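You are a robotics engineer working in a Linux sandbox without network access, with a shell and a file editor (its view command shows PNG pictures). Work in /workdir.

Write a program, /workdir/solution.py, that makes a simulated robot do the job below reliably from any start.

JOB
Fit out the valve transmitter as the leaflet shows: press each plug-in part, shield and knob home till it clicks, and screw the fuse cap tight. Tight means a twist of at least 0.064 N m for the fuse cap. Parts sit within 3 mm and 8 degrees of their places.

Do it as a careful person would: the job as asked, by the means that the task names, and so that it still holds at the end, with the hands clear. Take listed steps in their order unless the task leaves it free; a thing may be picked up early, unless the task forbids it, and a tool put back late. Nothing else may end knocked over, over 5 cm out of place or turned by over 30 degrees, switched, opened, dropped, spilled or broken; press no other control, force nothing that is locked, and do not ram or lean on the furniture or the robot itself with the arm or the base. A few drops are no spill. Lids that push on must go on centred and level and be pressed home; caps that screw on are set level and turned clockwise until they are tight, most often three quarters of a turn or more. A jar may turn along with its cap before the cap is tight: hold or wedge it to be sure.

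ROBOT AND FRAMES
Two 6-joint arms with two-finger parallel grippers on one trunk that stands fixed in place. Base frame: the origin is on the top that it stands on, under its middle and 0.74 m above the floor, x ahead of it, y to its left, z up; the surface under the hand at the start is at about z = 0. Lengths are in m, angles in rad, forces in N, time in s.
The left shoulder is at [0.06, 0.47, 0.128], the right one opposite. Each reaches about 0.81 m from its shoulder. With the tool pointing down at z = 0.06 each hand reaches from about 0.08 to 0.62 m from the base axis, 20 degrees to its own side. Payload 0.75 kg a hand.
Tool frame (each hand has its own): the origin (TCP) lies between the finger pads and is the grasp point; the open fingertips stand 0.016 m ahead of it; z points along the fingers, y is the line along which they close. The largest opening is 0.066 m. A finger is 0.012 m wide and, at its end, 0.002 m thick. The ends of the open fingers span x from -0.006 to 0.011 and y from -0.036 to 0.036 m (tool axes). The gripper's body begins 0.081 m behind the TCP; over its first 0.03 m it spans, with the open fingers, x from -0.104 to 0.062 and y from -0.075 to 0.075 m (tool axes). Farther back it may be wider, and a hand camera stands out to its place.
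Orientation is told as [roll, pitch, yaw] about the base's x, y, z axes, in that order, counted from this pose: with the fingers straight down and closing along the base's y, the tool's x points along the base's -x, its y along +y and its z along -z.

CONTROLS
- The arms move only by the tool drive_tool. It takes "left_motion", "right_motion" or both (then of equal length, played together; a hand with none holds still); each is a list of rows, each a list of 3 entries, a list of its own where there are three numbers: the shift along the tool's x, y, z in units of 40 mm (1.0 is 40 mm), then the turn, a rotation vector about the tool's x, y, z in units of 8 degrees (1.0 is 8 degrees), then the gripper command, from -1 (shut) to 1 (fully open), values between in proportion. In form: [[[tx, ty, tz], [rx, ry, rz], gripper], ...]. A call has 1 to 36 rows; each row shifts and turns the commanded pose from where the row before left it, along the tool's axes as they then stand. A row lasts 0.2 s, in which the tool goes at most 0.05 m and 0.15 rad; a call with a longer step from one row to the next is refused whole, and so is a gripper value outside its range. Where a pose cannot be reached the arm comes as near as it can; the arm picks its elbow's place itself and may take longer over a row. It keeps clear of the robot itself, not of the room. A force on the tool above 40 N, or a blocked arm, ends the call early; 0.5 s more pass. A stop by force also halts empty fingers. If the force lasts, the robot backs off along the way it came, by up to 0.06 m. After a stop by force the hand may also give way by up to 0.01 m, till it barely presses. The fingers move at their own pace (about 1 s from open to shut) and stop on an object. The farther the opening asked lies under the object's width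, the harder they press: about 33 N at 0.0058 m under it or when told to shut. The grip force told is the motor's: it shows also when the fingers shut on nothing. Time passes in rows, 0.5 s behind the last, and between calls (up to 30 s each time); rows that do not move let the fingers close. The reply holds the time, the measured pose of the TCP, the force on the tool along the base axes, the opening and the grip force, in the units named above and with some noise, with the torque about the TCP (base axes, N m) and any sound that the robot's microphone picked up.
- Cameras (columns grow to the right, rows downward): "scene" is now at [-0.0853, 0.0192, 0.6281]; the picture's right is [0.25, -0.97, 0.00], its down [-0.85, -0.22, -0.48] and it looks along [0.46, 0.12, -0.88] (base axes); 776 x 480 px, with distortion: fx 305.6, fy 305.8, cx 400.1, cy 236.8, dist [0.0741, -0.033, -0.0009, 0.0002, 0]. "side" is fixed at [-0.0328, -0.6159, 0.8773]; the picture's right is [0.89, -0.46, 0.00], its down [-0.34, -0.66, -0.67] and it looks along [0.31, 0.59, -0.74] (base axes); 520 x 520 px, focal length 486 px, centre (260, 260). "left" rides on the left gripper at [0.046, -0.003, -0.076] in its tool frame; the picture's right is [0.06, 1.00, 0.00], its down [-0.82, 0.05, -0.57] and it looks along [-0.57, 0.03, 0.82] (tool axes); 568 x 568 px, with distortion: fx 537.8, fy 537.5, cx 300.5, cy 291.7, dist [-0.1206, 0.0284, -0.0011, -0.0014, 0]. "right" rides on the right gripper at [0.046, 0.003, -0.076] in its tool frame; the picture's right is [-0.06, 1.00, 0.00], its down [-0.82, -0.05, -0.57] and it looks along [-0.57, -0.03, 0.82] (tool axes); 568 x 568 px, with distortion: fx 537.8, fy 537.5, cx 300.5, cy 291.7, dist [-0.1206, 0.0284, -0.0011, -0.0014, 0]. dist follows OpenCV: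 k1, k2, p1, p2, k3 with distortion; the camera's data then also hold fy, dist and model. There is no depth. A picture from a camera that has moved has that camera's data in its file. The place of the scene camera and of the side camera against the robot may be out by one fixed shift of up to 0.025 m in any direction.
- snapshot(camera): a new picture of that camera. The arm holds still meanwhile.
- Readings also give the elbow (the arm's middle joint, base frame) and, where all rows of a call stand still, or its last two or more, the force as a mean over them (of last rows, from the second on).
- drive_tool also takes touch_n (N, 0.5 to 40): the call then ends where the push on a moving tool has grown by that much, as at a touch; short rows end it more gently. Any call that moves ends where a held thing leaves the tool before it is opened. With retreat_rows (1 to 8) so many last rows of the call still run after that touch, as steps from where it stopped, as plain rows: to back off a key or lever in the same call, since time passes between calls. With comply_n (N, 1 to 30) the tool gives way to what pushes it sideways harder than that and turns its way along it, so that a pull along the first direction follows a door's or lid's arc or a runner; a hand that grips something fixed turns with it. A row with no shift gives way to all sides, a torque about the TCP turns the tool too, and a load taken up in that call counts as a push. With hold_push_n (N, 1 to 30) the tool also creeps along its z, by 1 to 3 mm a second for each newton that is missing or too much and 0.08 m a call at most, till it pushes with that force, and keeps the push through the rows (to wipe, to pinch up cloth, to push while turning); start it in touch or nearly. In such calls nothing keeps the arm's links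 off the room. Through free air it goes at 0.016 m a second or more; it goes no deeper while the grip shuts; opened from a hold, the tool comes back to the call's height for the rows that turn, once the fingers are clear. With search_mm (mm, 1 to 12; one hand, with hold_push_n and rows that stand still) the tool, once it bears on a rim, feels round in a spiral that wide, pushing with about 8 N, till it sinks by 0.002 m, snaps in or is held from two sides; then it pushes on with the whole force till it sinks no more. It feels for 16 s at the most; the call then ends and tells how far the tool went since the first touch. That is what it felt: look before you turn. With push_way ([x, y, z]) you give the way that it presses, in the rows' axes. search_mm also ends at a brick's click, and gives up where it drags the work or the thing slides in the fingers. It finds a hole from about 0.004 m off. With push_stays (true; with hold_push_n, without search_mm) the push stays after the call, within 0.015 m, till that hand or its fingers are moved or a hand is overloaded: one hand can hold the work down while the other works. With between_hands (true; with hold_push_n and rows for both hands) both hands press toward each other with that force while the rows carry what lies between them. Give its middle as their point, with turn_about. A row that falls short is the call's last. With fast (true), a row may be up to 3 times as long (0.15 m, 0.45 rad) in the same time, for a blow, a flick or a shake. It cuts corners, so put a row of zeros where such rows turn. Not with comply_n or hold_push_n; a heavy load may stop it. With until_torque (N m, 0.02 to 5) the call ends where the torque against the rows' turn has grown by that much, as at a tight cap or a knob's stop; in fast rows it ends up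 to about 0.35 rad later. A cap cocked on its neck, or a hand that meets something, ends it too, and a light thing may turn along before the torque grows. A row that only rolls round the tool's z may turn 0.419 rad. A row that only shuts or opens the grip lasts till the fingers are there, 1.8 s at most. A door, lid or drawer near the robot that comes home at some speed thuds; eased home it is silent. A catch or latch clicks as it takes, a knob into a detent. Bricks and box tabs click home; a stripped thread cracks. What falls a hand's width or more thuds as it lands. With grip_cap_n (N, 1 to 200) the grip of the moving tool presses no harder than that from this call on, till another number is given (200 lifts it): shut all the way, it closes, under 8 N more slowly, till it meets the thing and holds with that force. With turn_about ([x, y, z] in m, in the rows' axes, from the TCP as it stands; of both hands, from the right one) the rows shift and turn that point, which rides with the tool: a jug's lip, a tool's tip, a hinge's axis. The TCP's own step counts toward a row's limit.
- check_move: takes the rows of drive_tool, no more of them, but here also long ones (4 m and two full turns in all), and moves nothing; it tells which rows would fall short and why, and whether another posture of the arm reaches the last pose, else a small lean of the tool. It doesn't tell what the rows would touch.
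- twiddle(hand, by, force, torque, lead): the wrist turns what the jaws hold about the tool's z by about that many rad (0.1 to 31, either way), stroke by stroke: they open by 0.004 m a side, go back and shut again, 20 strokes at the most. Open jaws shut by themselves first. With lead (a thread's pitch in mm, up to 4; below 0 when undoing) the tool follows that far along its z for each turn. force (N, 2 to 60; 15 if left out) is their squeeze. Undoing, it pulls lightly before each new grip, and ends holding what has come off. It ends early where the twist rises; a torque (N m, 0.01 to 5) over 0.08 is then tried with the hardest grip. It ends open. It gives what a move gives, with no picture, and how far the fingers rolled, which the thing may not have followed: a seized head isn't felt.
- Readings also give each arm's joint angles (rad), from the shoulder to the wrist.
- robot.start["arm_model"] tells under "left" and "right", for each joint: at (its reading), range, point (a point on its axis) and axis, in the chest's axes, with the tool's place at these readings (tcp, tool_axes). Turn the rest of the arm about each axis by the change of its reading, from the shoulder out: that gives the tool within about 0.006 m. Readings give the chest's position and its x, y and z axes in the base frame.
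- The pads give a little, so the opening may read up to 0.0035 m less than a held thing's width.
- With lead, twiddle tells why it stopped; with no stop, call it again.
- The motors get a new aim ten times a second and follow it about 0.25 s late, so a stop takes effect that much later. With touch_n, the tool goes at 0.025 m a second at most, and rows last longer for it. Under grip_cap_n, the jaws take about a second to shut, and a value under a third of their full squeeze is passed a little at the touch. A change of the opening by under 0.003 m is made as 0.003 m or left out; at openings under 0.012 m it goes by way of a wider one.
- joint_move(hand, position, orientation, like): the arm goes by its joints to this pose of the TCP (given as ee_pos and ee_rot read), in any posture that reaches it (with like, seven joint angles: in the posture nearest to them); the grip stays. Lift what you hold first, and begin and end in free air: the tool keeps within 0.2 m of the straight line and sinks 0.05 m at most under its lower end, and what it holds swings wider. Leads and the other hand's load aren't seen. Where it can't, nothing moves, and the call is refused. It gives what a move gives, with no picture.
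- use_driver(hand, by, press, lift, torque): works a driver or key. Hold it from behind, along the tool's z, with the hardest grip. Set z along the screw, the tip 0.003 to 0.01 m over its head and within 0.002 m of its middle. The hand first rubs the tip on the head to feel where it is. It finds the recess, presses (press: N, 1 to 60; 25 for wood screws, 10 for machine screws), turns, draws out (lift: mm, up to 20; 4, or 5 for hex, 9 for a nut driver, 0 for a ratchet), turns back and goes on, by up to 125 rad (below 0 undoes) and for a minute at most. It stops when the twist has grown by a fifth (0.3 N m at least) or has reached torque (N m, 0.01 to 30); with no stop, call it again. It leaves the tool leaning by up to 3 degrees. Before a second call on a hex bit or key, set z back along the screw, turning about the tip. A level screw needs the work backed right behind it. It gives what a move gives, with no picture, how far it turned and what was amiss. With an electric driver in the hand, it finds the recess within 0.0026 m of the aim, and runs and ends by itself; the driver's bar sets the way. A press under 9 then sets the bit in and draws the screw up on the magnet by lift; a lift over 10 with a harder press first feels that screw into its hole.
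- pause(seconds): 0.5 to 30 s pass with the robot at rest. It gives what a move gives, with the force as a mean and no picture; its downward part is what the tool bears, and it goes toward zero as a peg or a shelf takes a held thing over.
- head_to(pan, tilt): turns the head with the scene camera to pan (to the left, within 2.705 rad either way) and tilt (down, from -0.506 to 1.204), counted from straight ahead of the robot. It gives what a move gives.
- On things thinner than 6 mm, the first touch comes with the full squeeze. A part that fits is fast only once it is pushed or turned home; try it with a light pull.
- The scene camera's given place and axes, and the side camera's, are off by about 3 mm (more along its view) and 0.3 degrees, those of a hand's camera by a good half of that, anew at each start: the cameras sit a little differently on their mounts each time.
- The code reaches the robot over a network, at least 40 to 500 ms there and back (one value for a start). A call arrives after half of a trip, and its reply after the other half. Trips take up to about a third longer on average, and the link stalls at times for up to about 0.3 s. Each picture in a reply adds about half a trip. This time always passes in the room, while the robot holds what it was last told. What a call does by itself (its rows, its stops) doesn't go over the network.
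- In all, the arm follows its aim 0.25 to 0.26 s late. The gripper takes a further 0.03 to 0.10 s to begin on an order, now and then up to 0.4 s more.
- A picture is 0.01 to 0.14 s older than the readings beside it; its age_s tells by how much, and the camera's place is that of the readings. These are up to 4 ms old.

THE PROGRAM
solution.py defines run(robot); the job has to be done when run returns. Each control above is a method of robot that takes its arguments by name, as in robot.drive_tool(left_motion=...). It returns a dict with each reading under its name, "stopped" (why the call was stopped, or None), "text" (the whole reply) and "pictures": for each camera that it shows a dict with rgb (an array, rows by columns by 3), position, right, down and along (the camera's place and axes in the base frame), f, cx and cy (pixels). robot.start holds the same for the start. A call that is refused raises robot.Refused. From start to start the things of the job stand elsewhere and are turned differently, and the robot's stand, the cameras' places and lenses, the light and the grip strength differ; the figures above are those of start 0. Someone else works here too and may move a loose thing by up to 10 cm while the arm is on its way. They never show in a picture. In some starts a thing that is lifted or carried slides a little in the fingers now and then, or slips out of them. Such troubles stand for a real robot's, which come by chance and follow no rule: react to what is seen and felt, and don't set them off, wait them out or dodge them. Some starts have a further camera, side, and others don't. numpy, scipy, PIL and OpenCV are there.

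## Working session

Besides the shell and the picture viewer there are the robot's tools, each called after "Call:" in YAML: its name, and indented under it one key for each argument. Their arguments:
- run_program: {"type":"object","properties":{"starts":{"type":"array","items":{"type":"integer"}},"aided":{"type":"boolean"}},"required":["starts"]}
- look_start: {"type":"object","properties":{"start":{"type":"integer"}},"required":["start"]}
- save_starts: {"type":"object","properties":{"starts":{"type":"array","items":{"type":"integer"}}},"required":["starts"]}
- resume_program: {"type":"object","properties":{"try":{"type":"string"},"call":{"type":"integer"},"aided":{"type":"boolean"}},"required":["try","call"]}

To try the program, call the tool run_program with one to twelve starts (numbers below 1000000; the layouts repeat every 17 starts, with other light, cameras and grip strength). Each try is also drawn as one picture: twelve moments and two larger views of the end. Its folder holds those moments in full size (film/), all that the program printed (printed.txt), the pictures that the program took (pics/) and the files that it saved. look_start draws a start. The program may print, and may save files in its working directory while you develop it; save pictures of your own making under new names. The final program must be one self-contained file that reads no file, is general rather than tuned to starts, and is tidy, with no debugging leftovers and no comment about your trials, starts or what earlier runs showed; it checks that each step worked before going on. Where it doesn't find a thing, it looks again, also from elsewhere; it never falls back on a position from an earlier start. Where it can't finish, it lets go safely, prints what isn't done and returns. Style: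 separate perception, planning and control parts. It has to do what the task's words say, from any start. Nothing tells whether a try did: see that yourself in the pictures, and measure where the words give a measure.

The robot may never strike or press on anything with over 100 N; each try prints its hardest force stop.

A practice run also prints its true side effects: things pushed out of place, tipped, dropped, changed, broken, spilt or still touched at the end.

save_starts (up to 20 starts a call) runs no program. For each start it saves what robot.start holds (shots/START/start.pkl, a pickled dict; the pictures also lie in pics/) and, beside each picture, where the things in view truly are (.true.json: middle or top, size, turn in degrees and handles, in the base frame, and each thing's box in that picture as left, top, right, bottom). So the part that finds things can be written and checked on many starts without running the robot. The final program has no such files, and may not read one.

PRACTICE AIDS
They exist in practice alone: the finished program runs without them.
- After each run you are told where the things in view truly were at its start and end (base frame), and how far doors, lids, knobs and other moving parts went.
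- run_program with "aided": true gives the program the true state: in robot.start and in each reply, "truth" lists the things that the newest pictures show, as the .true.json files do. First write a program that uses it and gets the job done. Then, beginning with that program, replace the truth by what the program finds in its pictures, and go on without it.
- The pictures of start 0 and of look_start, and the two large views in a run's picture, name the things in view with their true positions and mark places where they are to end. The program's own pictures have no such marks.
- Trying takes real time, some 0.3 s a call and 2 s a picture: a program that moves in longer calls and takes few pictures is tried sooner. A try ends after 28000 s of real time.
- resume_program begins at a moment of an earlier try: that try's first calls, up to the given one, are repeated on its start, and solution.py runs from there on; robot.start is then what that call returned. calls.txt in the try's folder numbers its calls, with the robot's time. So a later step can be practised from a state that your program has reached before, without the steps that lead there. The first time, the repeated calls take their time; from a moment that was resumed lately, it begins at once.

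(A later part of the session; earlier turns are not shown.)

```bash
cd /workdir && cat src/h_calibration.py src/k_bench.py src/m_paths.py src/n_views.py
```

```text
# ======================================================================
# Perception: where the hands and their cameras really are
# ======================================================================

OFFSET_SPREAD = np.array([0.01, 0.01, 0.01, 0.04, 0.04, 0.04])
MOUNT_SPREAD = np.array([0.0015] * 3 + [0.004] * 3)
CHASSIS_SPREAD = np.array([0.03, 0.03, 0.0005, 0.05])
READING_SPREAD = np.array([0.0003] * 3 + [0.0013] * 3)


def adjoint(pose):
    """Carries a small motion, shift then turn, from a pose's own frame into the outer one."""
    axes = pose[:3, :3]
    return np.block([[axes, np.cross(pose[:3, 3], axes.T).T], [np.zeros((3, 3)), axes]])


class Calibration:
    """Joint offsets, camera mounts and the chassis pose that best explain the views of the chassis."""

    def __init__(self, mounts, chassis):
        self.given_mounts, self.first_chassis = mounts, chassis
        self.spread = np.r_[CHASSIS_SPREAD, np.tile(np.r_[OFFSET_SPREAD, MOUNT_SPREAD], 2)]
        self.sightings = []
        self.adopt(np.zeros(len(self.spread)))

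    def adopt(self, numbers):
        self.numbers = numbers
        self.chassis = self.first_chassis @ shift(*numbers[:3]) @ spin(Z, numbers[3])
        arms = dict(zip(SIDES, numbers[4:].reshape(2, 12)))
        self.offsets = {side: arms[side][:6] for side in SIDES}
        self.mounts = {side: self.given_mounts[side] @ from_vector(arms[side][6:]) for side in SIDES}

    def camera(self, side, read_q):
        return tool_pose(side, read_q + self.offsets[side]) @ self.mounts[side]

    def place(self, picture):
        picture.pose = self.camera(picture.side, picture.read_q)
        picture.block_fingers(self.mounts[picture.side])

    def misfits(self, numbers):
        self.adopt(numbers)
        rows = []
        for side in SIDES:
            own = [sighting for sighting in self.sightings if sighting[0] == side]
            if own:
                read_q, unview, whitener = (np.array(column) for column in list(zip(*own))[1:])
                error = inverse(self.camera(side, read_q)) @ self.chassis @ unview
                vectors = np.c_[error[:, :3, 3], Rotation.from_matrix(error[:, :3, :3]).as_rotvec()]
                rows.append((whitener @ vectors[..., None]).ravel())
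        return np.concatenate(rows + [numbers / self.spread])

    def sight(self, picture, fit):
        """Keeps a fit of the chassis if it is sound."""
        if fit.count < 120 or fit.agreement < 0.55:
            return
        view = inverse(picture.pose) @ fit.pose
        carry = adjoint(view)
        scatter = carry @ np.linalg.inv(fit.information + np.eye(6)) @ carry.T + np.diag(READING_SPREAD ** 2)
        whitener = np.linalg.inv(np.linalg.cholesky(scatter))
        self.sightings.append((picture.side, picture.read_q, inverse(view), whitener))

    def solve(self):
        for loss, scale in (("soft_l1", 3), ("cauchy", 3)):
            self.adopt(least_squares(self.misfits, self.numbers, x_scale=self.spread, loss=loss, f_scale=scale).x)

    def learn(self, pictures):
        """Calibrates from scratch; gives, for each arm, how many views agree with the result."""
        for rough in (True, False):
            self.sightings = []
            for picture in pictures:
                self.place(picture)
                guess = self.chassis
                if len(edge_samples(picture, CHASSIS_OUTLINE, guess)[0]) < (300 if rough else 120):
                    continue
                if rough:
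                    changes = shift(z=np.array([-0.012, 0, 0.012]))[:, None] @ spin(Z, np.linspace(-0.08, 0.08, 5))
                    guesses = picture.pose @ changes.reshape(-1, 4, 4) @ inverse(picture.pose) @ guess
                    guess = search_outline(picture, CHASSIS_OUTLINE, guesses, 110)
                widths = (4, 3, 2, 1.5, 1, 0.8) if rough else (2, 1.5, 1, 0.8, 0.7)
                self.sight(picture, fit_outline(picture, CHASSIS_OUTLINE, guess, [0.01] * 3 + [0.05] * 3, widths))
            self.solve()
        for picture in pictures:
            self.place(picture)
        sides = sorted((sighting[0] for sighting in self.sightings), key=SIDES.index)
        errors = np.linalg.norm(self.misfits(self.numbers)[:6 * len(sides)].reshape(-1, 6), axis=1)
        return {side: sum(s == side and error < 7 for s, error in zip(sides, errors)) for side in SIDES}


def find_chassis(picture):
    """The chassis in a picture of the head's camera, as a pose level on the table; None if it is not seen."""
    guesses = [shift(0.33, 0.015, DECK_HEIGHT + rise) @ spin(Z, turn)
               for rise in (-0.03, 0, 0.03) for turn in np.linspace(-0.2, 0.2, 9)]
    guess = search_outline(picture, CHASSIS_OUTLINE, guesses, 90)
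    fit = fit_outline(picture, CHASSIS_OUTLINE, guess, [0.02] * 6)
    if fit.agreement < 0.55:
        return None
    return shift(fit.pose[X, 3], fit.pose[Y, 3], DECK_HEIGHT) @ spin(Z, np.arctan2(fit.pose[Y, X], fit.pose[X, X]))


def anchor_head_picture(picture, chassis):
    """Corrects the head camera's place by where it sees the chassis."""
    guesses = shift(z=np.array([-0.025, 0, 0.025])) @ chassis
    guess = search_outline(picture, CHASSIS_OUTLINE, guesses, 50)
    fit = fit_outline(picture, CHASSIS_OUTLINE, guess, [0.02] * 3 + [0.006] * 3)
    if fit.agreement > 0.5:
        picture.pose = chassis @ inverse(fit.pose) @ picture.pose


def find_leaflet(picture, chassis):
    """The leaflet's pose from a picture of the head's camera; None if it is not seen."""
    maps = edge_maps(picture, 2)
    best = (0, None)
    slides = shift(*np.meshgrid(np.arange(-0.06, 0.061, 0.004), np.arange(-0.1, 0.101, 0.004))).reshape(-1, 4, 4)
    for turn, lean in itertools.product(np.arange(-10, 11, 1.5) * DEG, LEAFLET_LEAN + np.array([-4, 0, 4]) * DEG):
        guess = chassis @ shift(0.2, 0, 0.005 - DECK_HEIGHT) @ spin(Z, turn) @ spin(Y, -lean)
        points, _, tangents = edge_samples(picture, LEAFLET_OUTLINE, guess)
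        pixels = picture.project(move_points(slides @ guess, points))
        cells = (np.clip(pixels, 0, picture.size - 2) / 2).astype(int)
        score = (maps[direction_bins(tangents), cells[..., 1], cells[..., 0]] * picture.shows(pixels)).mean(1)
        if score.max() > best[0]:
            best = (score.max(), slides[score.argmax()] @ guess)
    if best[1] is None:
        return None
    fit = fit_outline(picture, LEAFLET_OUTLINE, best[1], [0.002, 0.005, 0.003, 0.02, 0.02, 0.01], (2, 1.5, 1))
    return fit.pose if fit.agreement > 0.6 else None


# ======================================================================
# Perception: what is known of the bench
# ======================================================================

UNKNOWN_HEIGHT = 0.045
# Until the chassis and the leaflet are found, the arms stay out of everywhere that they may be.
UNKNOWN_SOLIDS = [Solid.box(shift(), (0.17, 0.48), (-0.22, 0.25), (0, 0.115)),
                  Solid.box(shift(), (0.46, 0.9), (-0.32, 0.35), (0, 0.14)),
                  Solid.box(shift(), (0.52, 0.9), (-0.32, 0.35), (0, 0.29)),
                  Solid.box(shift(), (-1, 1), (0.585, 0.9), (0, 1)), Solid.box(shift(), (0.68, 1), (-1, 1), (0, 1))]


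class Bench:
    def __init__(self):
        self.calibration = None
        self.leaflet = None
        self.surveyed = False
        self.parts = []

    @property
    def chassis(self):
        return self.calibration.chassis

    def fixtures(self):
        if self.leaflet is None:
            return list(UNKNOWN_SOLIDS)
        return chassis_solids(self.chassis) + [leaflet_solid(self.leaflet)]

    def solids(self, without=None):
        """Everything that is in an arm's way."""
        lying_about = [part for part in self.parts if part is not without and part.pose is not None]
        return self.fixtures() + [solid for part in lying_about for solid in part.solids()]

    def screens(self):
        return [(BULK_OUTLINE, self.chassis), (LEAFLET_OUTLINE, self.leaflet)]

    def open_table(self, spacing, margin=0.0):
        """A grid of points just over the table, where there are no fixtures."""
        low, high = np.array(TABLE) * MM
        x, y = np.meshgrid(np.arange(low[X], high[X], spacing), np.arange(low[Y], high[Y], spacing))
        points = move_points(self.chassis, np.c_[x.ravel(), y.ravel(), np.full(x.size, 0.01 - DECK_HEIGHT)])
        in_leaflet = move_points(inverse(self.leaflet), points)
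        free = (in_leaflet[:, X] < 0) | (np.abs(in_leaflet[:, Y]) > LEAFLET_SIZE[1] / 2 * MM)
        for solid in self.fixtures() + POLE_SOLIDS + base_solids("left") + base_solids("right"):
            free &= solid.distance(points) > margin
        return points[free & (points[:, X] > 0)]


# ======================================================================
# Planning: free space and paths
# ======================================================================

FAR = 0.04
TRAVEL_CLEARANCE = 0.012
JOINT_WEIGHT = np.array([1.6, 1.6, 1.3, 0.8, 0.8, 0.6])
NO_LOAD = np.zeros((0, 4))


def arm_balls(side, q, opening, load=NO_LOAD):
    """Centres (..., n, 3) and radii (n) of the balls on the upper arm, the forearm and the hand."""
    hand = np.concatenate([GRIPPER_BALLS, finger_balls(opening), load])
    groups = zip(link_poses(side, q), (UPPER_ARM_BALLS, FOREARM_BALLS, hand))
    return [(move_points(pose, balls[:, :3]), balls[:, 3]) for pose, balls in groups]


def gap_between(centres, radii, other_centres, other_radii):
    apart = np.linalg.norm(centres[..., :, None, :] - other_centres[..., None, :, :], axis=-1)
    return (apart - radii[:, None] - other_radii).min((-1, -2))


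def gap_to_solids(centres, radii, solids):
    """The least gap, up to FAR, between each set of balls (m, n, 3) and the solids."""
    gap = np.full(len(centres), FAR)
    low = (centres - radii[:, None]).min(1) - FAR
    high = (centres + radii[:, None]).max(1) + FAR
    for solid in solids:
        middle = solid.pose[:3, 3]
        near = ((low < middle + solid.extent) & (high > middle - solid.extent)).all(1) & (gap > -0.002)
        if near.any():
            gap[near] = np.minimum(gap[near], (solid.distance(centres[near]) - radii).min(1))
    return gap


class FreeSpace:
    """What one arm has to keep clear of at present."""

    def __init__(self, side, offsets, table_height, solids, other_q):
        self.side, self.table_height = side, table_height
        self.low, self.high = JOINT_RANGE[side] + offsets
        self.solids = solids + base_solids(OTHER_SIDE[side]) + POLE_SOLIDS
        groups = arm_balls(OTHER_SIDE[side], other_q, FULL_OPENING)
        centres, radii = (np.concatenate(column) for column in zip(*groups))
        self.other_arm = centres[radii > 0.012], radii[radii > 0.012] + 0.03

    def joint_room(self, q):
        """How far the joint nearest to its limit is from it; negative where q is out of range."""
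        return np.nan_to_num(np.minimum(q - self.low, self.high - q).min(-1), nan=-1.0)

    def clearance(self, q, opening, load=NO_LOAD):
        """The least gap, up to FAR, at each of the postures q (m, 6); negative where one is not usable."""
        gap = np.full(len(q), -1.0)
        usable = np.flatnonzero(self.joint_room(q) > 0)
        for start in range(0, len(usable), 400):
            chunk = usable[start:start + 400]
            gap[chunk] = self._gaps(q[chunk], opening, load)
        return gap

    def _gaps(self, q, opening, load):
        upper, fore, hand = arm_balls(self.side, q, opening, load)
        bulky = hand[1] > 0.012
        body = hand[0][:, bulky], hand[1][bulky]
        sticking_out = hand[0][:, :len(GRIPPER_BALLS) - 3], hand[1][:len(GRIPPER_BALLS) - 3]
        gaps = [gap_to_solids(*upper, self.solids), gap_to_solids(*fore, self.solids),
                gap_to_solids(*hand, self.solids + base_solids(self.side)),
                (hand[0][..., Z] - hand[1]).min(1) - self.table_height,
                (fore[0][..., Z] - fore[1]).min(1) - self.table_height,
                gap_between(*body, *upper) - 0.015, gap_between(*sticking_out, *fore) + 0.025,
                gap_between(*body, *self.other_arm), gap_between(*fore, *self.other_arm)]
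        return np.min(gaps, axis=0)


def joint_distance(a, b):
    return np.linalg.norm((a - b) * JOINT_WEIGHT, axis=-1)


def joint_line(start, end, step=0.03):
    return np.linspace(start, end, int(joint_distance(start, end) / step) + 2)


def straight_line(side, start, end, step=0.004):
    """Postures that take the tool straight from one pose to another."""
    change = to_vector(inverse(start) @ end)
    count = int(max(np.linalg.norm(change[:3]), 0.1 * np.linalg.norm(change[3:])) / step) + 2
    return solve_joints(side, np.array([blend(start, end, share) for share in np.linspace(0, 1, count)]))


class PathFinder:
    """Finds a way between two postures, as a list of corners in joint space."""

    def __init__(self, space, start, goal, opening, load):
        self.space, self.opening, self.load = space, opening, load
        self.ends = np.array([start, goal])
        self.end_gaps = space.clearance(self.ends, opening, load)
        self.random = np.random.default_rng(0)

    def is_free(self, a, b):
        line = joint_line(a, b)
        from_ends = joint_distance(line[:, None], self.ends)
        needed = np.minimum(TRAVEL_CLEARANCE, (self.end_gaps - 0.001 + 0.03 * from_ends).min(1))
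        return (self.space.clearance(line, self.opening, self.load) >= needed).all()

    def raised(self, q):
        """Postures with the tool straight above where it is at q."""
        above = solve_joints(self.space.side, shift(z=np.array([0.03, 0.07, 0.12])) @ tool_pose(self.space.side, q))
        return [q] + [p for p in above if self.space.joint_room(p) > 0 and self.is_free(q, p)]

    def find(self):
        start, goal = self.ends
        if self.is_free(start, goal):
            return [start, goal]
        trees = [[[end, p] for p in self.raised(end)] for end in (start, goal)]
        for a, b in sorted(itertools.product(*trees), key=lambda pair: sum(joint_distance(*w) for w in pair)):
            if self.is_free(a[-1], b[-1]):
                return self.shortened(a + b[::-1])
        for round_number in range(600):
            low = np.maximum(self.ends.min(0) - 0.3 - round_number / 200, self.space.low)
            high = np.minimum(self.ends.max(0) + 0.3 + round_number / 200, self.space.high)
            sample = self.random.uniform(low, high)
            if self.space.clearance(sample[None], self.opening, self.load)[0] < TRAVEL_CLEARANCE:
                continue
            ways = [self.extend(tree, sample) for tree in trees]
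            if all(ways):
                return self.shortened(ways[0] + ways[1][::-1])
        return None

    def extend(self, tree, sample):
        for way in sorted(tree, key=lambda w: joint_distance(w[-1], sample))[:3]:
            if self.is_free(way[-1], sample):
                tree.append(way + [sample])
                return tree[-1]
        return None

    def shortened(self, corners):
        for _ in range(2):
            dense = [q for a, b in zip(corners, corners[1:]) for q in joint_line(a, b, 0.4)[:-1]] + [corners[-1]]
            corners, i = [dense[0]], 0
            while i < len(dense) - 1:
                i = next((j for j in range(len(dense) - 1, i + 1, -1) if self.is_free(dense[i], dense[j])), i + 1)
                corners.append(dense[i])
            corners.reverse()
        return corners


# ======================================================================
# Planning: where to look from
# ======================================================================

def camera_ring(target, distances, tilts, bearings=12, rolls=12):
    """Camera poses that look at a target from above and from all round."""
    grid = np.meshgrid(distances, np.array(tilts) * DEG, np.arange(bearings) * 2 * np.pi / bearings,
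                       np.arange(rolls) * 2 * np.pi / rolls)
    distance, tilt, bearing, roll = (column.ravel() for column in grid)
    cameras = shift(*target) @ spin(Z, bearing) @ spin(Y, tilt) @ shift(z=distance) @ spin(X, np.pi) @ spin(Z, roll)
    return cameras[(tilt > 0) | (bearing == 0)]


def reachable_views(space, mount, cameras):
    """Those cameras that the arm can safely take up, and its postures for them."""
    q = solve_joints(space.side, cameras @ inverse(mount))
    usable = space.joint_room(q) > 0.04
    usable[usable] = space.clearance(q[usable], FULL_OPENING) > 0.015
    return cameras[usable], q[usable]


def nearest_first(start, postures):
    """The postures in an order that makes for a short tour."""
    left, tour = list(postures), []
    while left:
        start = left.pop(int(np.argmin([joint_distance(start, q) for q in left])))
        tour.append(start)
    return tour


def calibration_views(space, mount, chassis, count, taken):
    """Views of the chassis in postures that differ as much as may be."""
    rings = [camera_ring((chassis @ (0, y, 0, 1))[:3], (0.2, 0.26), (15, 35, 50)) for y in (-0.04, 0.04)]
    postures = reachable_views(space, mount, np.concatenate(rings))[1]
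    chosen = list(taken)
    for _ in range(min(count, len(postures))):
        unlike = np.linalg.norm((postures[:, None] - chosen) * (2, 1, 1, 1, 1, 0.7), axis=2).min(1)
        chosen.append(postures[unlike.argmax()])
    return chosen[len(taken):]


def in_sight(picture, cameras, points, screens):
    """For each camera pose, which points it would show well; the picture lends its lens and finger mask."""
    seen = move_points(inverse(cameras), points)
    pixels = picture.pixels(seen)
    shows = seen[..., Z] > 0.05
    for step in ((0, 0), (-22, 0), (22, 0), (0, 22), (0, -22)):
        shows &= picture.shows(pixels + step)
    eyes = cameras[:, :3, 3]
    shows &= unit(eyes[:, None] - points)[..., Z] > np.cos(42 * DEG)
    for outline, pose in screens:
        local = move_points(inverse(pose), points)
        for row, eye in zip(shows, move_points(inverse(pose), eyes)):
            row[row] = ~outline.hides(local[row], eye, -6 * MM)
    return shows


def covering_views(views, sights, wanted, least_gain):
    """Picks views, (camera, item) pairs, until each point is in sight as often as wanted, as far as that goes."""
    wanted, sights, chosen = wanted.copy(), sights.copy(), []
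    eyes = np.array([camera[:3, 3] for camera, _ in views])
    while len(views):
        gain = sights @ np.maximum(wanted, 0) ** 2
        best = gain.argmax()
        if gain[best] < least_gain:
            break
        chosen.append(views[best][1])
        wanted -= sights[best]
        sights[np.linalg.norm(eyes - eyes[best], axis=1) < 0.07] &= ~sights[best]
    return chosen
```

```bash
cd /workdir && cat src/r_arm.py src/t_crew.py dev/x4.py dev/data.py dev/mont.py dev/rec.py dev/build.py; ls runs; cat runs/013_start0/out.txt | head -80
```

```text
# ======================================================================
# Control: one arm
# ======================================================================

ROW_SHIFT, ROW_TURN = 0.04, 8 * DEG
MAX_ROWS = 36
STIFFNESS = np.array([43.0, 265.0, 227.0, 10.4, 37.0, 10.4])
STICKING = np.array([2.7, 19.0, 6.0, 2.3, 3.6, 4.3]) * 1e-3
SAG_PER_NM = np.array([0, 3.3, 4.6, 0, 0, 0]) * 1e-3
SAG_BASE = np.array([0, 1.0, -13.0, 0, 0, 0]) * 1e-3


class Arm:
    """Moves one arm by its joints, making up for their sag and friction."""

    def __init__(self, robot, side):
        self.robot, self.side = robot, side
        self.offsets = np.zeros(6)
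        self.trim = np.zeros(6)
        self.sticking = STICKING.copy()
        self.note(robot.start)
        self.aim = self.read_pose
        self.grip = 1.0

    def note(self, reply):
        """Takes in the readings of a reply."""
        self.reply = reply
        turn = Rotation.from_euler("xyz", reply[self.side + "_ee_rot"]).as_matrix()
        self.read_pose = make_pose(turn, reply[self.side + "_ee_pos"]) @ FINGERS_DOWN
        self.read_q = solve_joints(self.side, self.read_pose)
        self.opening = reply[self.side + "_opening"]

    @property
    def q(self):
        return self.read_q + self.offsets

    @property
    def tool(self):
        return tool_pose(self.side, self.q)

    def sag(self, q):
        return SAG_BASE + SAG_PER_NM * gravity_torque(self.side, q)

    def rest_aim(self, q):
        """The joint aims under which the arm stays at q without creeping."""
        return q - self.offsets - self.sag(q) + self.trim

    def relax(self):
        """Makes the present posture the commanded one."""
        q = self.rest_aim(self.q)
        aim = tool_pose(self.side, q)
        angles = Rotation.from_matrix((aim @ FINGERS_DOWN)[:3, :3]).as_euler("xyz")
        try:
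            self.note(self.robot.joint_move(hand=self.side, position=aim[:3, 3].tolist(), orientation=angles.tolist(),
                                            like=np.insert(q * JOINT_SIGN[self.side], 2, 0).tolist()))
            self.aim = aim
        except self.robot.Refused:
            self.aim = self.read_pose

    def send(self, aims, **options):
        """Plays joint aims, a row each. Returns why the robot stopped early, or None."""
        poses = tool_pose(self.side, np.array(aims))
        for first in range(0, len(poses), MAX_ROWS):
            rows = []
            for pose in poses[first:first + MAX_ROWS]:
                step = to_vector(inverse(self.aim) @ pose)
                rows.append([(step[:3] / ROW_SHIFT).tolist(), (step[3:] / ROW_TURN).tolist(), self.grip])
                self.aim = pose
            self.note(self.robot.drive_tool(**{self.side + "_motion": rows}, **options))
            if self.reply["stopped"] or "out of reach" in self.reply["text"]:
                self.aim = self.read_pose
                return self.reply["stopped"] or "out of reach"
        return None

    def paced(self, path, pace):
        """The postures of a path at which the rows end, easing in and out."""
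        poses = tool_pose(self.side, path)
        steps = inverse(poses[:-1]) @ poses[1:]
        turns = Rotation.from_matrix(steps[:, :3, :3]).magnitude()
        effort = np.max([np.linalg.norm(steps[:, :3, 3], axis=1) / ROW_SHIFT, turns / ROW_TURN * 1.1,
                         np.abs(np.diff(path, axis=0)).max(1) / 0.17], axis=0)
        done = np.r_[0, np.cumsum(effort + 1e-9)] / pace
        rows = int(np.ceil(done[-1])) + 2
        ease = np.minimum(np.minimum(np.arange(rows) + 1, rows - np.arange(rows)) / 2, 1)
        marks = np.cumsum(ease) / ease.sum() * done[-1]
        return np.array([np.interp(marks, done, column) for column in path.T]).T

    def follow(self, path, pace=0.85, **options):
        """Goes along closely spaced postures and comes to rest at the last."""
        postures = self.paced(np.array(path), pace)
        moves = np.diff(np.r_[[self.q], postures], axis=0)
        heading, aims = np.zeros(6), []
        for q, move in zip(postures, moves):
            heading = np.where(np.abs(move) > 1e-4, np.sign(move), heading)
            aims.append(self.rest_aim(q) + heading * self.sticking)
        return self.send(aims + [aims[-1], self.rest_aim(postures[-1])], **options)


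# ======================================================================
# Control: moving about and looking
# ======================================================================

PARKED = {"left": np.array([0.0, -0.35, 1.55, 0, 1.7, 0]), "right": np.array([-0.3, -0.35, 1.55, 0, 1.7, 0])}


class Trouble(Exception):
    """A step did not work out."""


class Crew:
    """Both arms, with their cameras, at the bench."""

    def __init__(self, robot):
        self.robot = robot
        self.bench = Bench()
        self.arms = {side: Arm(robot, side) for side in SIDES}
        self.last_pictures = {}

    def space(self, side, without=None):
        table_height = 0.0 if self.bench.surveyed else UNKNOWN_HEIGHT
        return FreeSpace(side, self.arms[side].offsets, table_height, self.bench.solids(without),
                         self.arms[OTHER_SIDE[side]].q)

    def travel(self, side, goal, load=NO_LOAD):
        arm = self.arms[side]
        for _ in range(3):
            corners = PathFinder(self.space(side), arm.q, goal, arm.opening, load).find()
            if corners is None:
                raise Trouble("no free way for the %s arm" % side)
            stopped = arm.follow(np.concatenate([joint_line(a, b) for a, b in zip(corners, corners[1:])]))
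            trace("travel", side, len(corners), stopped, (arm.q - goal) * 1e3)
            if not stopped and np.abs(arm.q - goal).max() < 0.04:
                return
            arm.relax()
        raise Trouble("the %s arm does not get through" % side)

    def park(self, side):
        if joint_distance(self.arms[side].q, PARKED[side]) > 0.15:
            self.travel(side, PARKED[side])

    def snap(self, side):
        arm = self.arms[side]
        picture = Picture(self.robot.snapshot(camera=side)["pictures"][side], side, arm.read_q, arm.opening)
        self.bench.calibration.place(picture)
        self.last_pictures[side] = picture
        return picture

    def tour(self, side, postures):
        """Takes a picture in each of the postures that the arm gets to."""
        pictures = []
        for q in nearest_first(self.arms[side].q, postures):
            try:
                self.park(OTHER_SIDE[side])
                self.travel(side, q)
                pictures.append(self.snap(side))
            except Trouble:
                continue
        return pictures

    def head_picture(self, pan, tilt):
        self.robot.head_to(pan=pan, tilt=tilt)
        return Picture(self.robot.snapshot(camera="scene")["pictures"]["scene"])

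    def find_fixtures(self):
        """Finds the chassis and the leaflet with the head's camera."""
        mounts = {side: inverse(arm.read_pose) @ camera_pose(self.robot.start["pictures"][side])
                  for side, arm in self.arms.items()}
        for side, arm in self.arms.items():
            arm.relax()
            self.park(side)
        for pan, tilt in ((0.04, 0.85), (0.25, 0.95), (-0.2, 0.75), (0.0, 1.05)):
            picture = self.head_picture(pan, tilt)
            chassis = find_chassis(picture)
            if chassis is None:
                continue
            anchor_head_picture(picture, chassis)
            leaflet = find_leaflet(picture, chassis)
            if leaflet is not None:
                self.bench.calibration, self.bench.leaflet = Calibration(mounts, chassis), leaflet
                return
        raise Trouble("the transmitter and its leaflet are not to be seen")

    def calibrate(self):
        """Looks at the chassis from many sides to learn where the hands really are; gives the pictures."""
        bench, pictures, lacking = self.bench, [], SIDES
        leaflet_from_chassis = inverse(bench.chassis) @ bench.leaflet
        for _ in range(3):
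            for side in lacking:
                taken = [PARKED[side]] + [picture.read_q for picture in pictures if picture.side == side]
                self.park(OTHER_SIDE[side])
                views = calibration_views(self.space(side), bench.calibration.mounts[side], bench.chassis, 8, taken)
                pictures += self.tour(side, views)
            agreeing = bench.calibration.learn(pictures)
            trace("calibration", agreeing, to_vector(bench.chassis) * 1e3, bench.calibration.numbers[4:] * 1e3)
            lacking = [side for side in SIDES if agreeing[side] < 6]
            if not lacking:
                bench.leaflet = bench.chassis @ leaflet_from_chassis
                for side, arm in self.arms.items():
                    arm.offsets = bench.calibration.offsets[side]
                return pictures
        raise Trouble("the hand cameras do not agree on where the transmitter is")

    def scan(self, points, times, earlier=()):
        """Takes pictures from above until each of the points has been seen so many times."""
        bench, views, sights = self.bench, [], []
        wanted = np.full(len(points), times)
        for picture in earlier:
            wanted -= in_sight(picture, picture.pose[None], points, bench.screens())[0]
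        targets = np.unique(np.round(points[:, :2] / 0.08), axis=0) * 0.08
        cameras = np.concatenate([camera_ring((x, y, 0), (0.33,), (0, 20), 4, 6) for x, y in targets])
        for side in SIDES:
            space = FreeSpace(side, self.arms[side].offsets, UNKNOWN_HEIGHT, bench.solids(), PARKED[OTHER_SIDE[side]])
            own = cameras[cameras[:, Y, 3] * np.sign(SHOULDER[side][Y]) > -0.05]
            poses, postures = reachable_views(space, bench.calibration.mounts[side], own)
            views += [(pose, (side, q)) for pose, q in zip(poses, postures)]
            lens = self.last_pictures[side]
            lens.opening = FULL_OPENING
            lens.block_fingers(bench.calibration.mounts[side])
            sights.append(in_sight(lens, poses, points, bench.screens()))
        chosen = covering_views(views, np.concatenate(sights), wanted, 8)
        order = sorted(SIDES, key=lambda side: -joint_distance(self.arms[side].q, PARKED[side]))
        return [picture for side in order for picture in self.tour(side, [q for s, q in chosen if s == side])]
import sys;sys.path.insert(0,'/workdir/dev')
from rec import Rec
def run(robot):
    robot=Rec(robot)
    try:
        c=Crew(robot);c.find_fixtures();trace('leaflet',to_vector(inverse(c.bench.chassis)@c.bench.leaflet)*1e3,to_vector(c.bench.chassis)*1e3)
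        P=c.calibrate();t=_time.time();P2=c.scan(c.bench.open_table(0.02),2,P);trace(len(P),len(P2),_time.time()-t)
        for s in SIDES:c.park(s)
    finally:robot.save()
import pickle,glob,os
from lib import *
def log(run):return pickle.load(open(glob.glob(f'/workdir/runs/{run:03d}_*/log.pkl')[0],'rb'))
def rp(r,s):return make_pose(Rotation.from_euler('xyz',r[s+'_ee_rot']).as_matrix(),r[s+'_ee_pos'])@FINGERS_DOWN
def pictures(run):
    out=[]
    for n,k,r in log(run):
        if 'time' in r:last=r
        if n=='snapshot':
            s=k['camera']
            p=Picture(r['pictures'][s],s,solve_joints(s,rp(last,s)),last[s+'_opening']) if s in SIDES else Picture(r['pictures'][s])
            p.truth=r.get('truth');out.append(p)
    return out
def show(p,sc=1):return cv2.resize((255*(p.rgb/255)**0.7).astype('u1'),None,fx=sc,fy=sc,interpolation=cv2.INTER_CUBIC if sc>=1 else cv2.INTER_AREA)
def overlay(p,outline,pose,sc=1,im=None,col=(0,255,0),screens=()):
    if im is None:im=show(p,sc)
    for u in edge_samples(p,outline,pose,screens)[1]:cv2.circle(im,tuple(np.round(((u+0.5)*sc-0.5)*16).astype(int)),11,col,-1,cv2.LINE_AA,4)
    return im
def calibrated(run):
    L=log(run);P=pictures(run);st=L[0][2]
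    cal=Calibration({s:inverse(rp(st,s))@camera_pose(st['pictures'][s]) for s in SIDES},find_chassis(P[0]))
    cal.n=cal.learn([p for p in P if p.side]);return cal,P
def tune(build,G,views,widths=(4,4,3,3,2,2,1.5,1.5,1,1,1),spread=(4e-4,)*3+(1.5e-3,)*3,step=0.01,pw=0.02):
    """views: (picture,pose) ; build(G)->(outline,extra pose). numeric fit of G with per-view camera slack"""
    G=dict(G);keys=list(G)
    for w in widths:
        O,E=build(G);Od=[build({**G,k:G[k]+step}) for k in keys];A=np.eye(len(keys))*pw;b=np.zeros(len(keys));ag=[]
        for p,W in views:
            m=EdgeMatch(p,O,W@E,w)
            if m.count<10:continue
            pts,px,t=edge_samples(p,O,W@E);n=np.c_[-t[:,1],t[:,0]];J=[]
            for O2,E2 in Od:
                p2=edge_samples(p,O2,W@E2)[1];d=np.linalg.norm(px[:,None]-p2,axis=2);i=d.argmin(1)
                J.append(np.where(d.min(1)<0.2,((p2[i]-px)*n).sum(1)/step,0))
            Jc=m.jacobian@adjoint(inverse(inverse(p.pose)@W@E));m.jacobian=np.c_[np.array(J).T,Jc];k=len(keys);x=np.zeros(k+6)
            Pi=np.diag(np.r_[np.zeros(k),np.array(spread)**-2.])
            for _ in range(3):
                M,v,a=m.equations(x);M=M+Pi;x[k:]=np.linalg.solve(M[k:,k:],v[k:])
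            K=M[:k,k:]@np.linalg.inv(M[k:,k:]);A+=M[:k,:k]-K@M[k:,:k];b+=v[:k]-K@v[k:];ag.append(a)
        for k,x in zip(keys,np.linalg.solve(A,b)):G[k]+=x
    return {k:round(float(v),2) for k,v in G.items()},np.mean(ag)
import cv2,numpy as np
def mont(ims,cols,path='/workdir/tmp/a.png',scale=1,labels=None):
    out=[]
    for i,im in enumerate(ims):
        im=np.ascontiguousarray(im[...,::-1])
        if scale!=1: im=cv2.resize(im,None,fx=scale,fy=scale,interpolation=cv2.INTER_AREA if scale<1 else cv2.INTER_CUBIC)
        cv2.putText(im,str(labels[i] if labels is not None else i),(4,16),0,0.55,(0,255,255),1,cv2.LINE_AA);out.append(im)
    H=max(o.shape[0] for o in out);W=max(o.shape[1] for o in out)
    out=[cv2.copyMakeBorder(o,0,H-o.shape[0],0,W-o.shape[1],0) for o in out]
    while len(out)%cols: out.append(np.zeros_like(out[0]))
    cv2.imwrite(path,np.vstack([np.hstack(out[i:i+cols]) for i in range(0,len(out),cols)]))
def scatter(sets,xl,yl,size=500,step=0.05):
    im=np.full((size,size,3),255,'u1');f=lambda x,y:(int((x-xl[0])/(xl[1]-xl[0])*size),int(size-(y-yl[0])/(yl[1]-yl[0])*size))
    for v in np.arange(np.ceil(xl[0]/step),xl[1]/step)*step:cv2.line(im,f(v,yl[0]),f(v,yl[1]),(200,200,200) if abs(v)>1e-9 else (0,0,0));cv2.putText(im,'%g'%round(v,4),f(v,yl[0]),0,0.3,(0,0,0))
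    for v in np.arange(np.ceil(yl[0]/step),yl[1]/step)*step:cv2.line(im,f(xl[0],v),f(xl[1],v),(200,200,200) if abs(v)>1e-9 else (0,0,0));cv2.putText(im,'%g'%round(v,4),f(xl[0],v),0,0.3,(0,0,0))
    for X,Y,c,r in sets:
        for x,y in zip(X,Y):cv2.circle(im,f(x,y),r,c,-1)
    return im
import pickle,numpy as np
class Rec:
    def __init__(s,robot):
        s.r=robot;s.log=[];s.Refused=robot.Refused;s.start=robot.start;s.add('start',{},robot.start)
    def add(s,n,kw,r):
        d={k:v for k,v in r.items() if k!='pictures'}
        d['pictures']={c:dict(p) for c,p in r.get('pictures',{}).items()}
        s.log.append((n,kw,d))
    def __getattr__(s,n):
        f=getattr(s.r,n)
        def g(**kw):
            r=f(**kw);s.add(n,kw,r);return r
        return g
    def save(s):pickle.dump(s.log,open('log.pkl','wb'))
import glob,sys,ast
TRACE='''

import time as _time
_OUT=[]
def trace(*a):
    if not _OUT:_OUT.append(open("out.txt","a"))
    with np.printoptions(precision=1,suppress=True,linewidth=250):print(*[round(float(x),3) if isinstance(x,(float,np.floating)) else x for x in a],file=_OUT[0],flush=True)
'''
def source():
    return ''.join(open(f).read() for f in sorted(glob.glob('/workdir/src/[a-z]_*.py')))
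def strip(s):
    lines=s.split('\n');drop=set()
    for n in ast.walk(ast.parse(s)):
        if isinstance(n,ast.Expr) and isinstance(n.value,ast.Call) and getattr(n.value.func,'id','')=='trace':drop|=set(range(n.lineno-1,n.end_lineno))
    return '\n'.join(l for i,l in enumerate(lines) if i not in drop)
if __name__=='__main__':
    s=source()
    open('/workdir/dev/lib.py','w').write(s+'\n\nVERBOSE=[]\ndef trace(*a):\n    if VERBOSE:\n        with np.printoptions(precision=1,suppress=True,linewidth=250):print(*[round(float(x),3) if isinstance(x,(float,np.floating)) else x for x in a])\n')
    if len(sys.argv)>1:
        open('/workdir/solution.py','w').write(strip(s) if sys.argv[1]=='final' else s+TRACE+'\n\n'+open(sys.argv[1]).read())
002_start3
003_start0
004_start0
005_start1
006_start1
007_start1
008_start1
009_start1
010_start1
011_start1
012_start1
013_start0
013_start2
travel left 2 None [ 0.9 -1.6  1.2  2.3 -2.  -0.8]
travel right 2 None [ 2.4 -8.1  2.2 -0.1  1.5  0.4]
leaflet [  199.5    58.5   -44.2    -7.4 -1056.9   -20.8] [353.3  43.5  50.    0.    0.   16.5]
travel left 2 None [ 0.1  7.9 -3.3  5.3  0.9 -4.1]
travel left 2 None [ 0.4  4.2  2.7 -4.4 -1.6  4.5]
travel left 2 None [-1.8  0.1 -2.3 -3.2  1.5  3.2]
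travel left 2 None [ 4.1  4.6  0.1  4.4 -5.9 -8. ]
travel left 2 None [  0.3  -2.5   7.1  11.8  -0.2 -15.1]
travel left 2 None [-0.6 -6.   2.9 -1.1 -3.4  2. ]
travel left 3 None [ -1.3  -1.2 -11.    4.1   4.8  -6.8]
travel left 3 None [-0.2 -0.2 -4.6 -2.6  3.3  2.5]
travel left 2 None [-0.2  4.  -6.2  2.8  0.8 -2.7]
travel right 2 None [-1.1  4.5  2.6 -1.6 -4.5 -3.6]
travel right 2 None [ 1.1  2.7  3.5  5.3 -3.2 -5.9]
travel right 2 None [  1.    0.2   0.7 -11.7  -0.8   8.2]
travel right 2 None [-1.8 -4.8 -3.   3.7  1.9  0.2]
travel right 2 None [  0.9   3.9 -10.7  -5.2   0.2   5.3]
travel right 2 None [ -0.7 -17.3  19.2   4.1  -7.6   3. ]
travel right 2 None [ -3.   -0.6  -7.2  10.8   5.4 -11.6]
travel right 2 None [-4.2 -4.2 -1.9 -4.1  0.1  5.9]
calibration {'left': np.int64(8), 'right': np.int64(8)} [345.1  40.   50.    0.    0.    6.6] [  9.6   1.2  -3.7 -16.5  29.6   9.6  -1.8  -0.9   1.4  -0.7  -1.2  -0.1  31.5   4.4  -6.  -74.   -4.5 -35.5   1.1   0.4   2.   -1.6   2.7   1. ]
travel right 2 None [ 6.4 -8.8  4.8 -0.6 -0.1  3. ]
travel right 2 None [ 1.4  4.2  8.6  1.8 -0.8 -2.4]
travel right 2 None [-5.4 -4.6  1.  -4.  -1.2 -5. ]
travel right 2 None [ 0.4 15.5 -1.7 -7.7 -1.5  0.9]
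travel right 2 None [-0.7  6.8 -0.5 -2.7  3.7 -1.7]
travel right 2 None [  0.8   4.4   1.3 -10.4  -1.2   4.4]
travel right 2 None [ 0.8  1.6 -4.5 -8.6  0.7 10.8]
travel right 2 None [  3.3   1.4 -11.4 -10.8   4.    4. ]
travel right 2 None [ 1.1  0.2  0.1 -4.8 -3.3  3.3]
travel right 2 None [ -1.5  10.1 -17.2   0.5   5.9   0.6]
travel right 2 None [ -0.9   8.1 -14.1  -0.8   6.9  -1.8]
travel right 2 None [ 2.9 -5.2 -2.5 -0.2 -2.7  3.1]
travel right 2 None [ 2.  -0.1  2.3 -5.6 -1.4  1.7]
travel right 2 None [ 1.9 -5.8 -0.8 -0.6  0.7  0.1]
travel left 2 None [ 2.7  1.7 -4.2 -1.3 -1.7 -1.1]
travel left 2 None [-0.5 -3.3  2.1  8.3  1.9  5.5]
travel left 2 None [ 2.8  3.9 -3.4  2.2  1.7  1.6]
travel left 2 None [ 3.3  1.1  2.6  2.9 -0.4  5. ]
travel left 2 None [ 7.5  3.5 -3.   6.5  3.9 12.6]
travel left 2 None [11.4 -0.8 -0.5  2.8  6.9 11.8]
travel left 2 None [ 1.3  2.1  9.6  3.2 -2.5  2.8]
travel left 2 None [5.1 4.1 3.2 0.2 5.  3.9]
travel left 2 None [ 0.6 -1.8 -2.2  8.  -3.7  5.3]
travel left 2 None [  8.8  -0.8   1.9  -6.4 -10.6   9.4]
travel left 2 None [ 0.2  7.4  1.3 -3.1 -3.6 -2. ]
travel left 2 None [ 0.7  4.  -2.3 -5.6  0.6  1.4]
travel left 2 None [ 0.3 -1.4  1.2 -4.4 -2.3  3.7]
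travel left 2 None [ 5.4  2.7 -1.8 -7.1 -1.8  7.4]
travel left 2 None [ 2.  -5.4 11.1 -0.7 -1.2  3.6]
travel left 2 None [ 2.5 -3.5 -1.9 -3.8  2.5  6.7]
travel left 2 None [ 3.  -2.3  1.1 -4.3 -9.1 -3.8]
travel left 2 None [-6.1  0.1  3.2 -4.2 -2.3 -8.8]
16 31 61.742
travel left 3 None [-1.4  8.6  1.8 -1.1 -1.5 -1.5]
```

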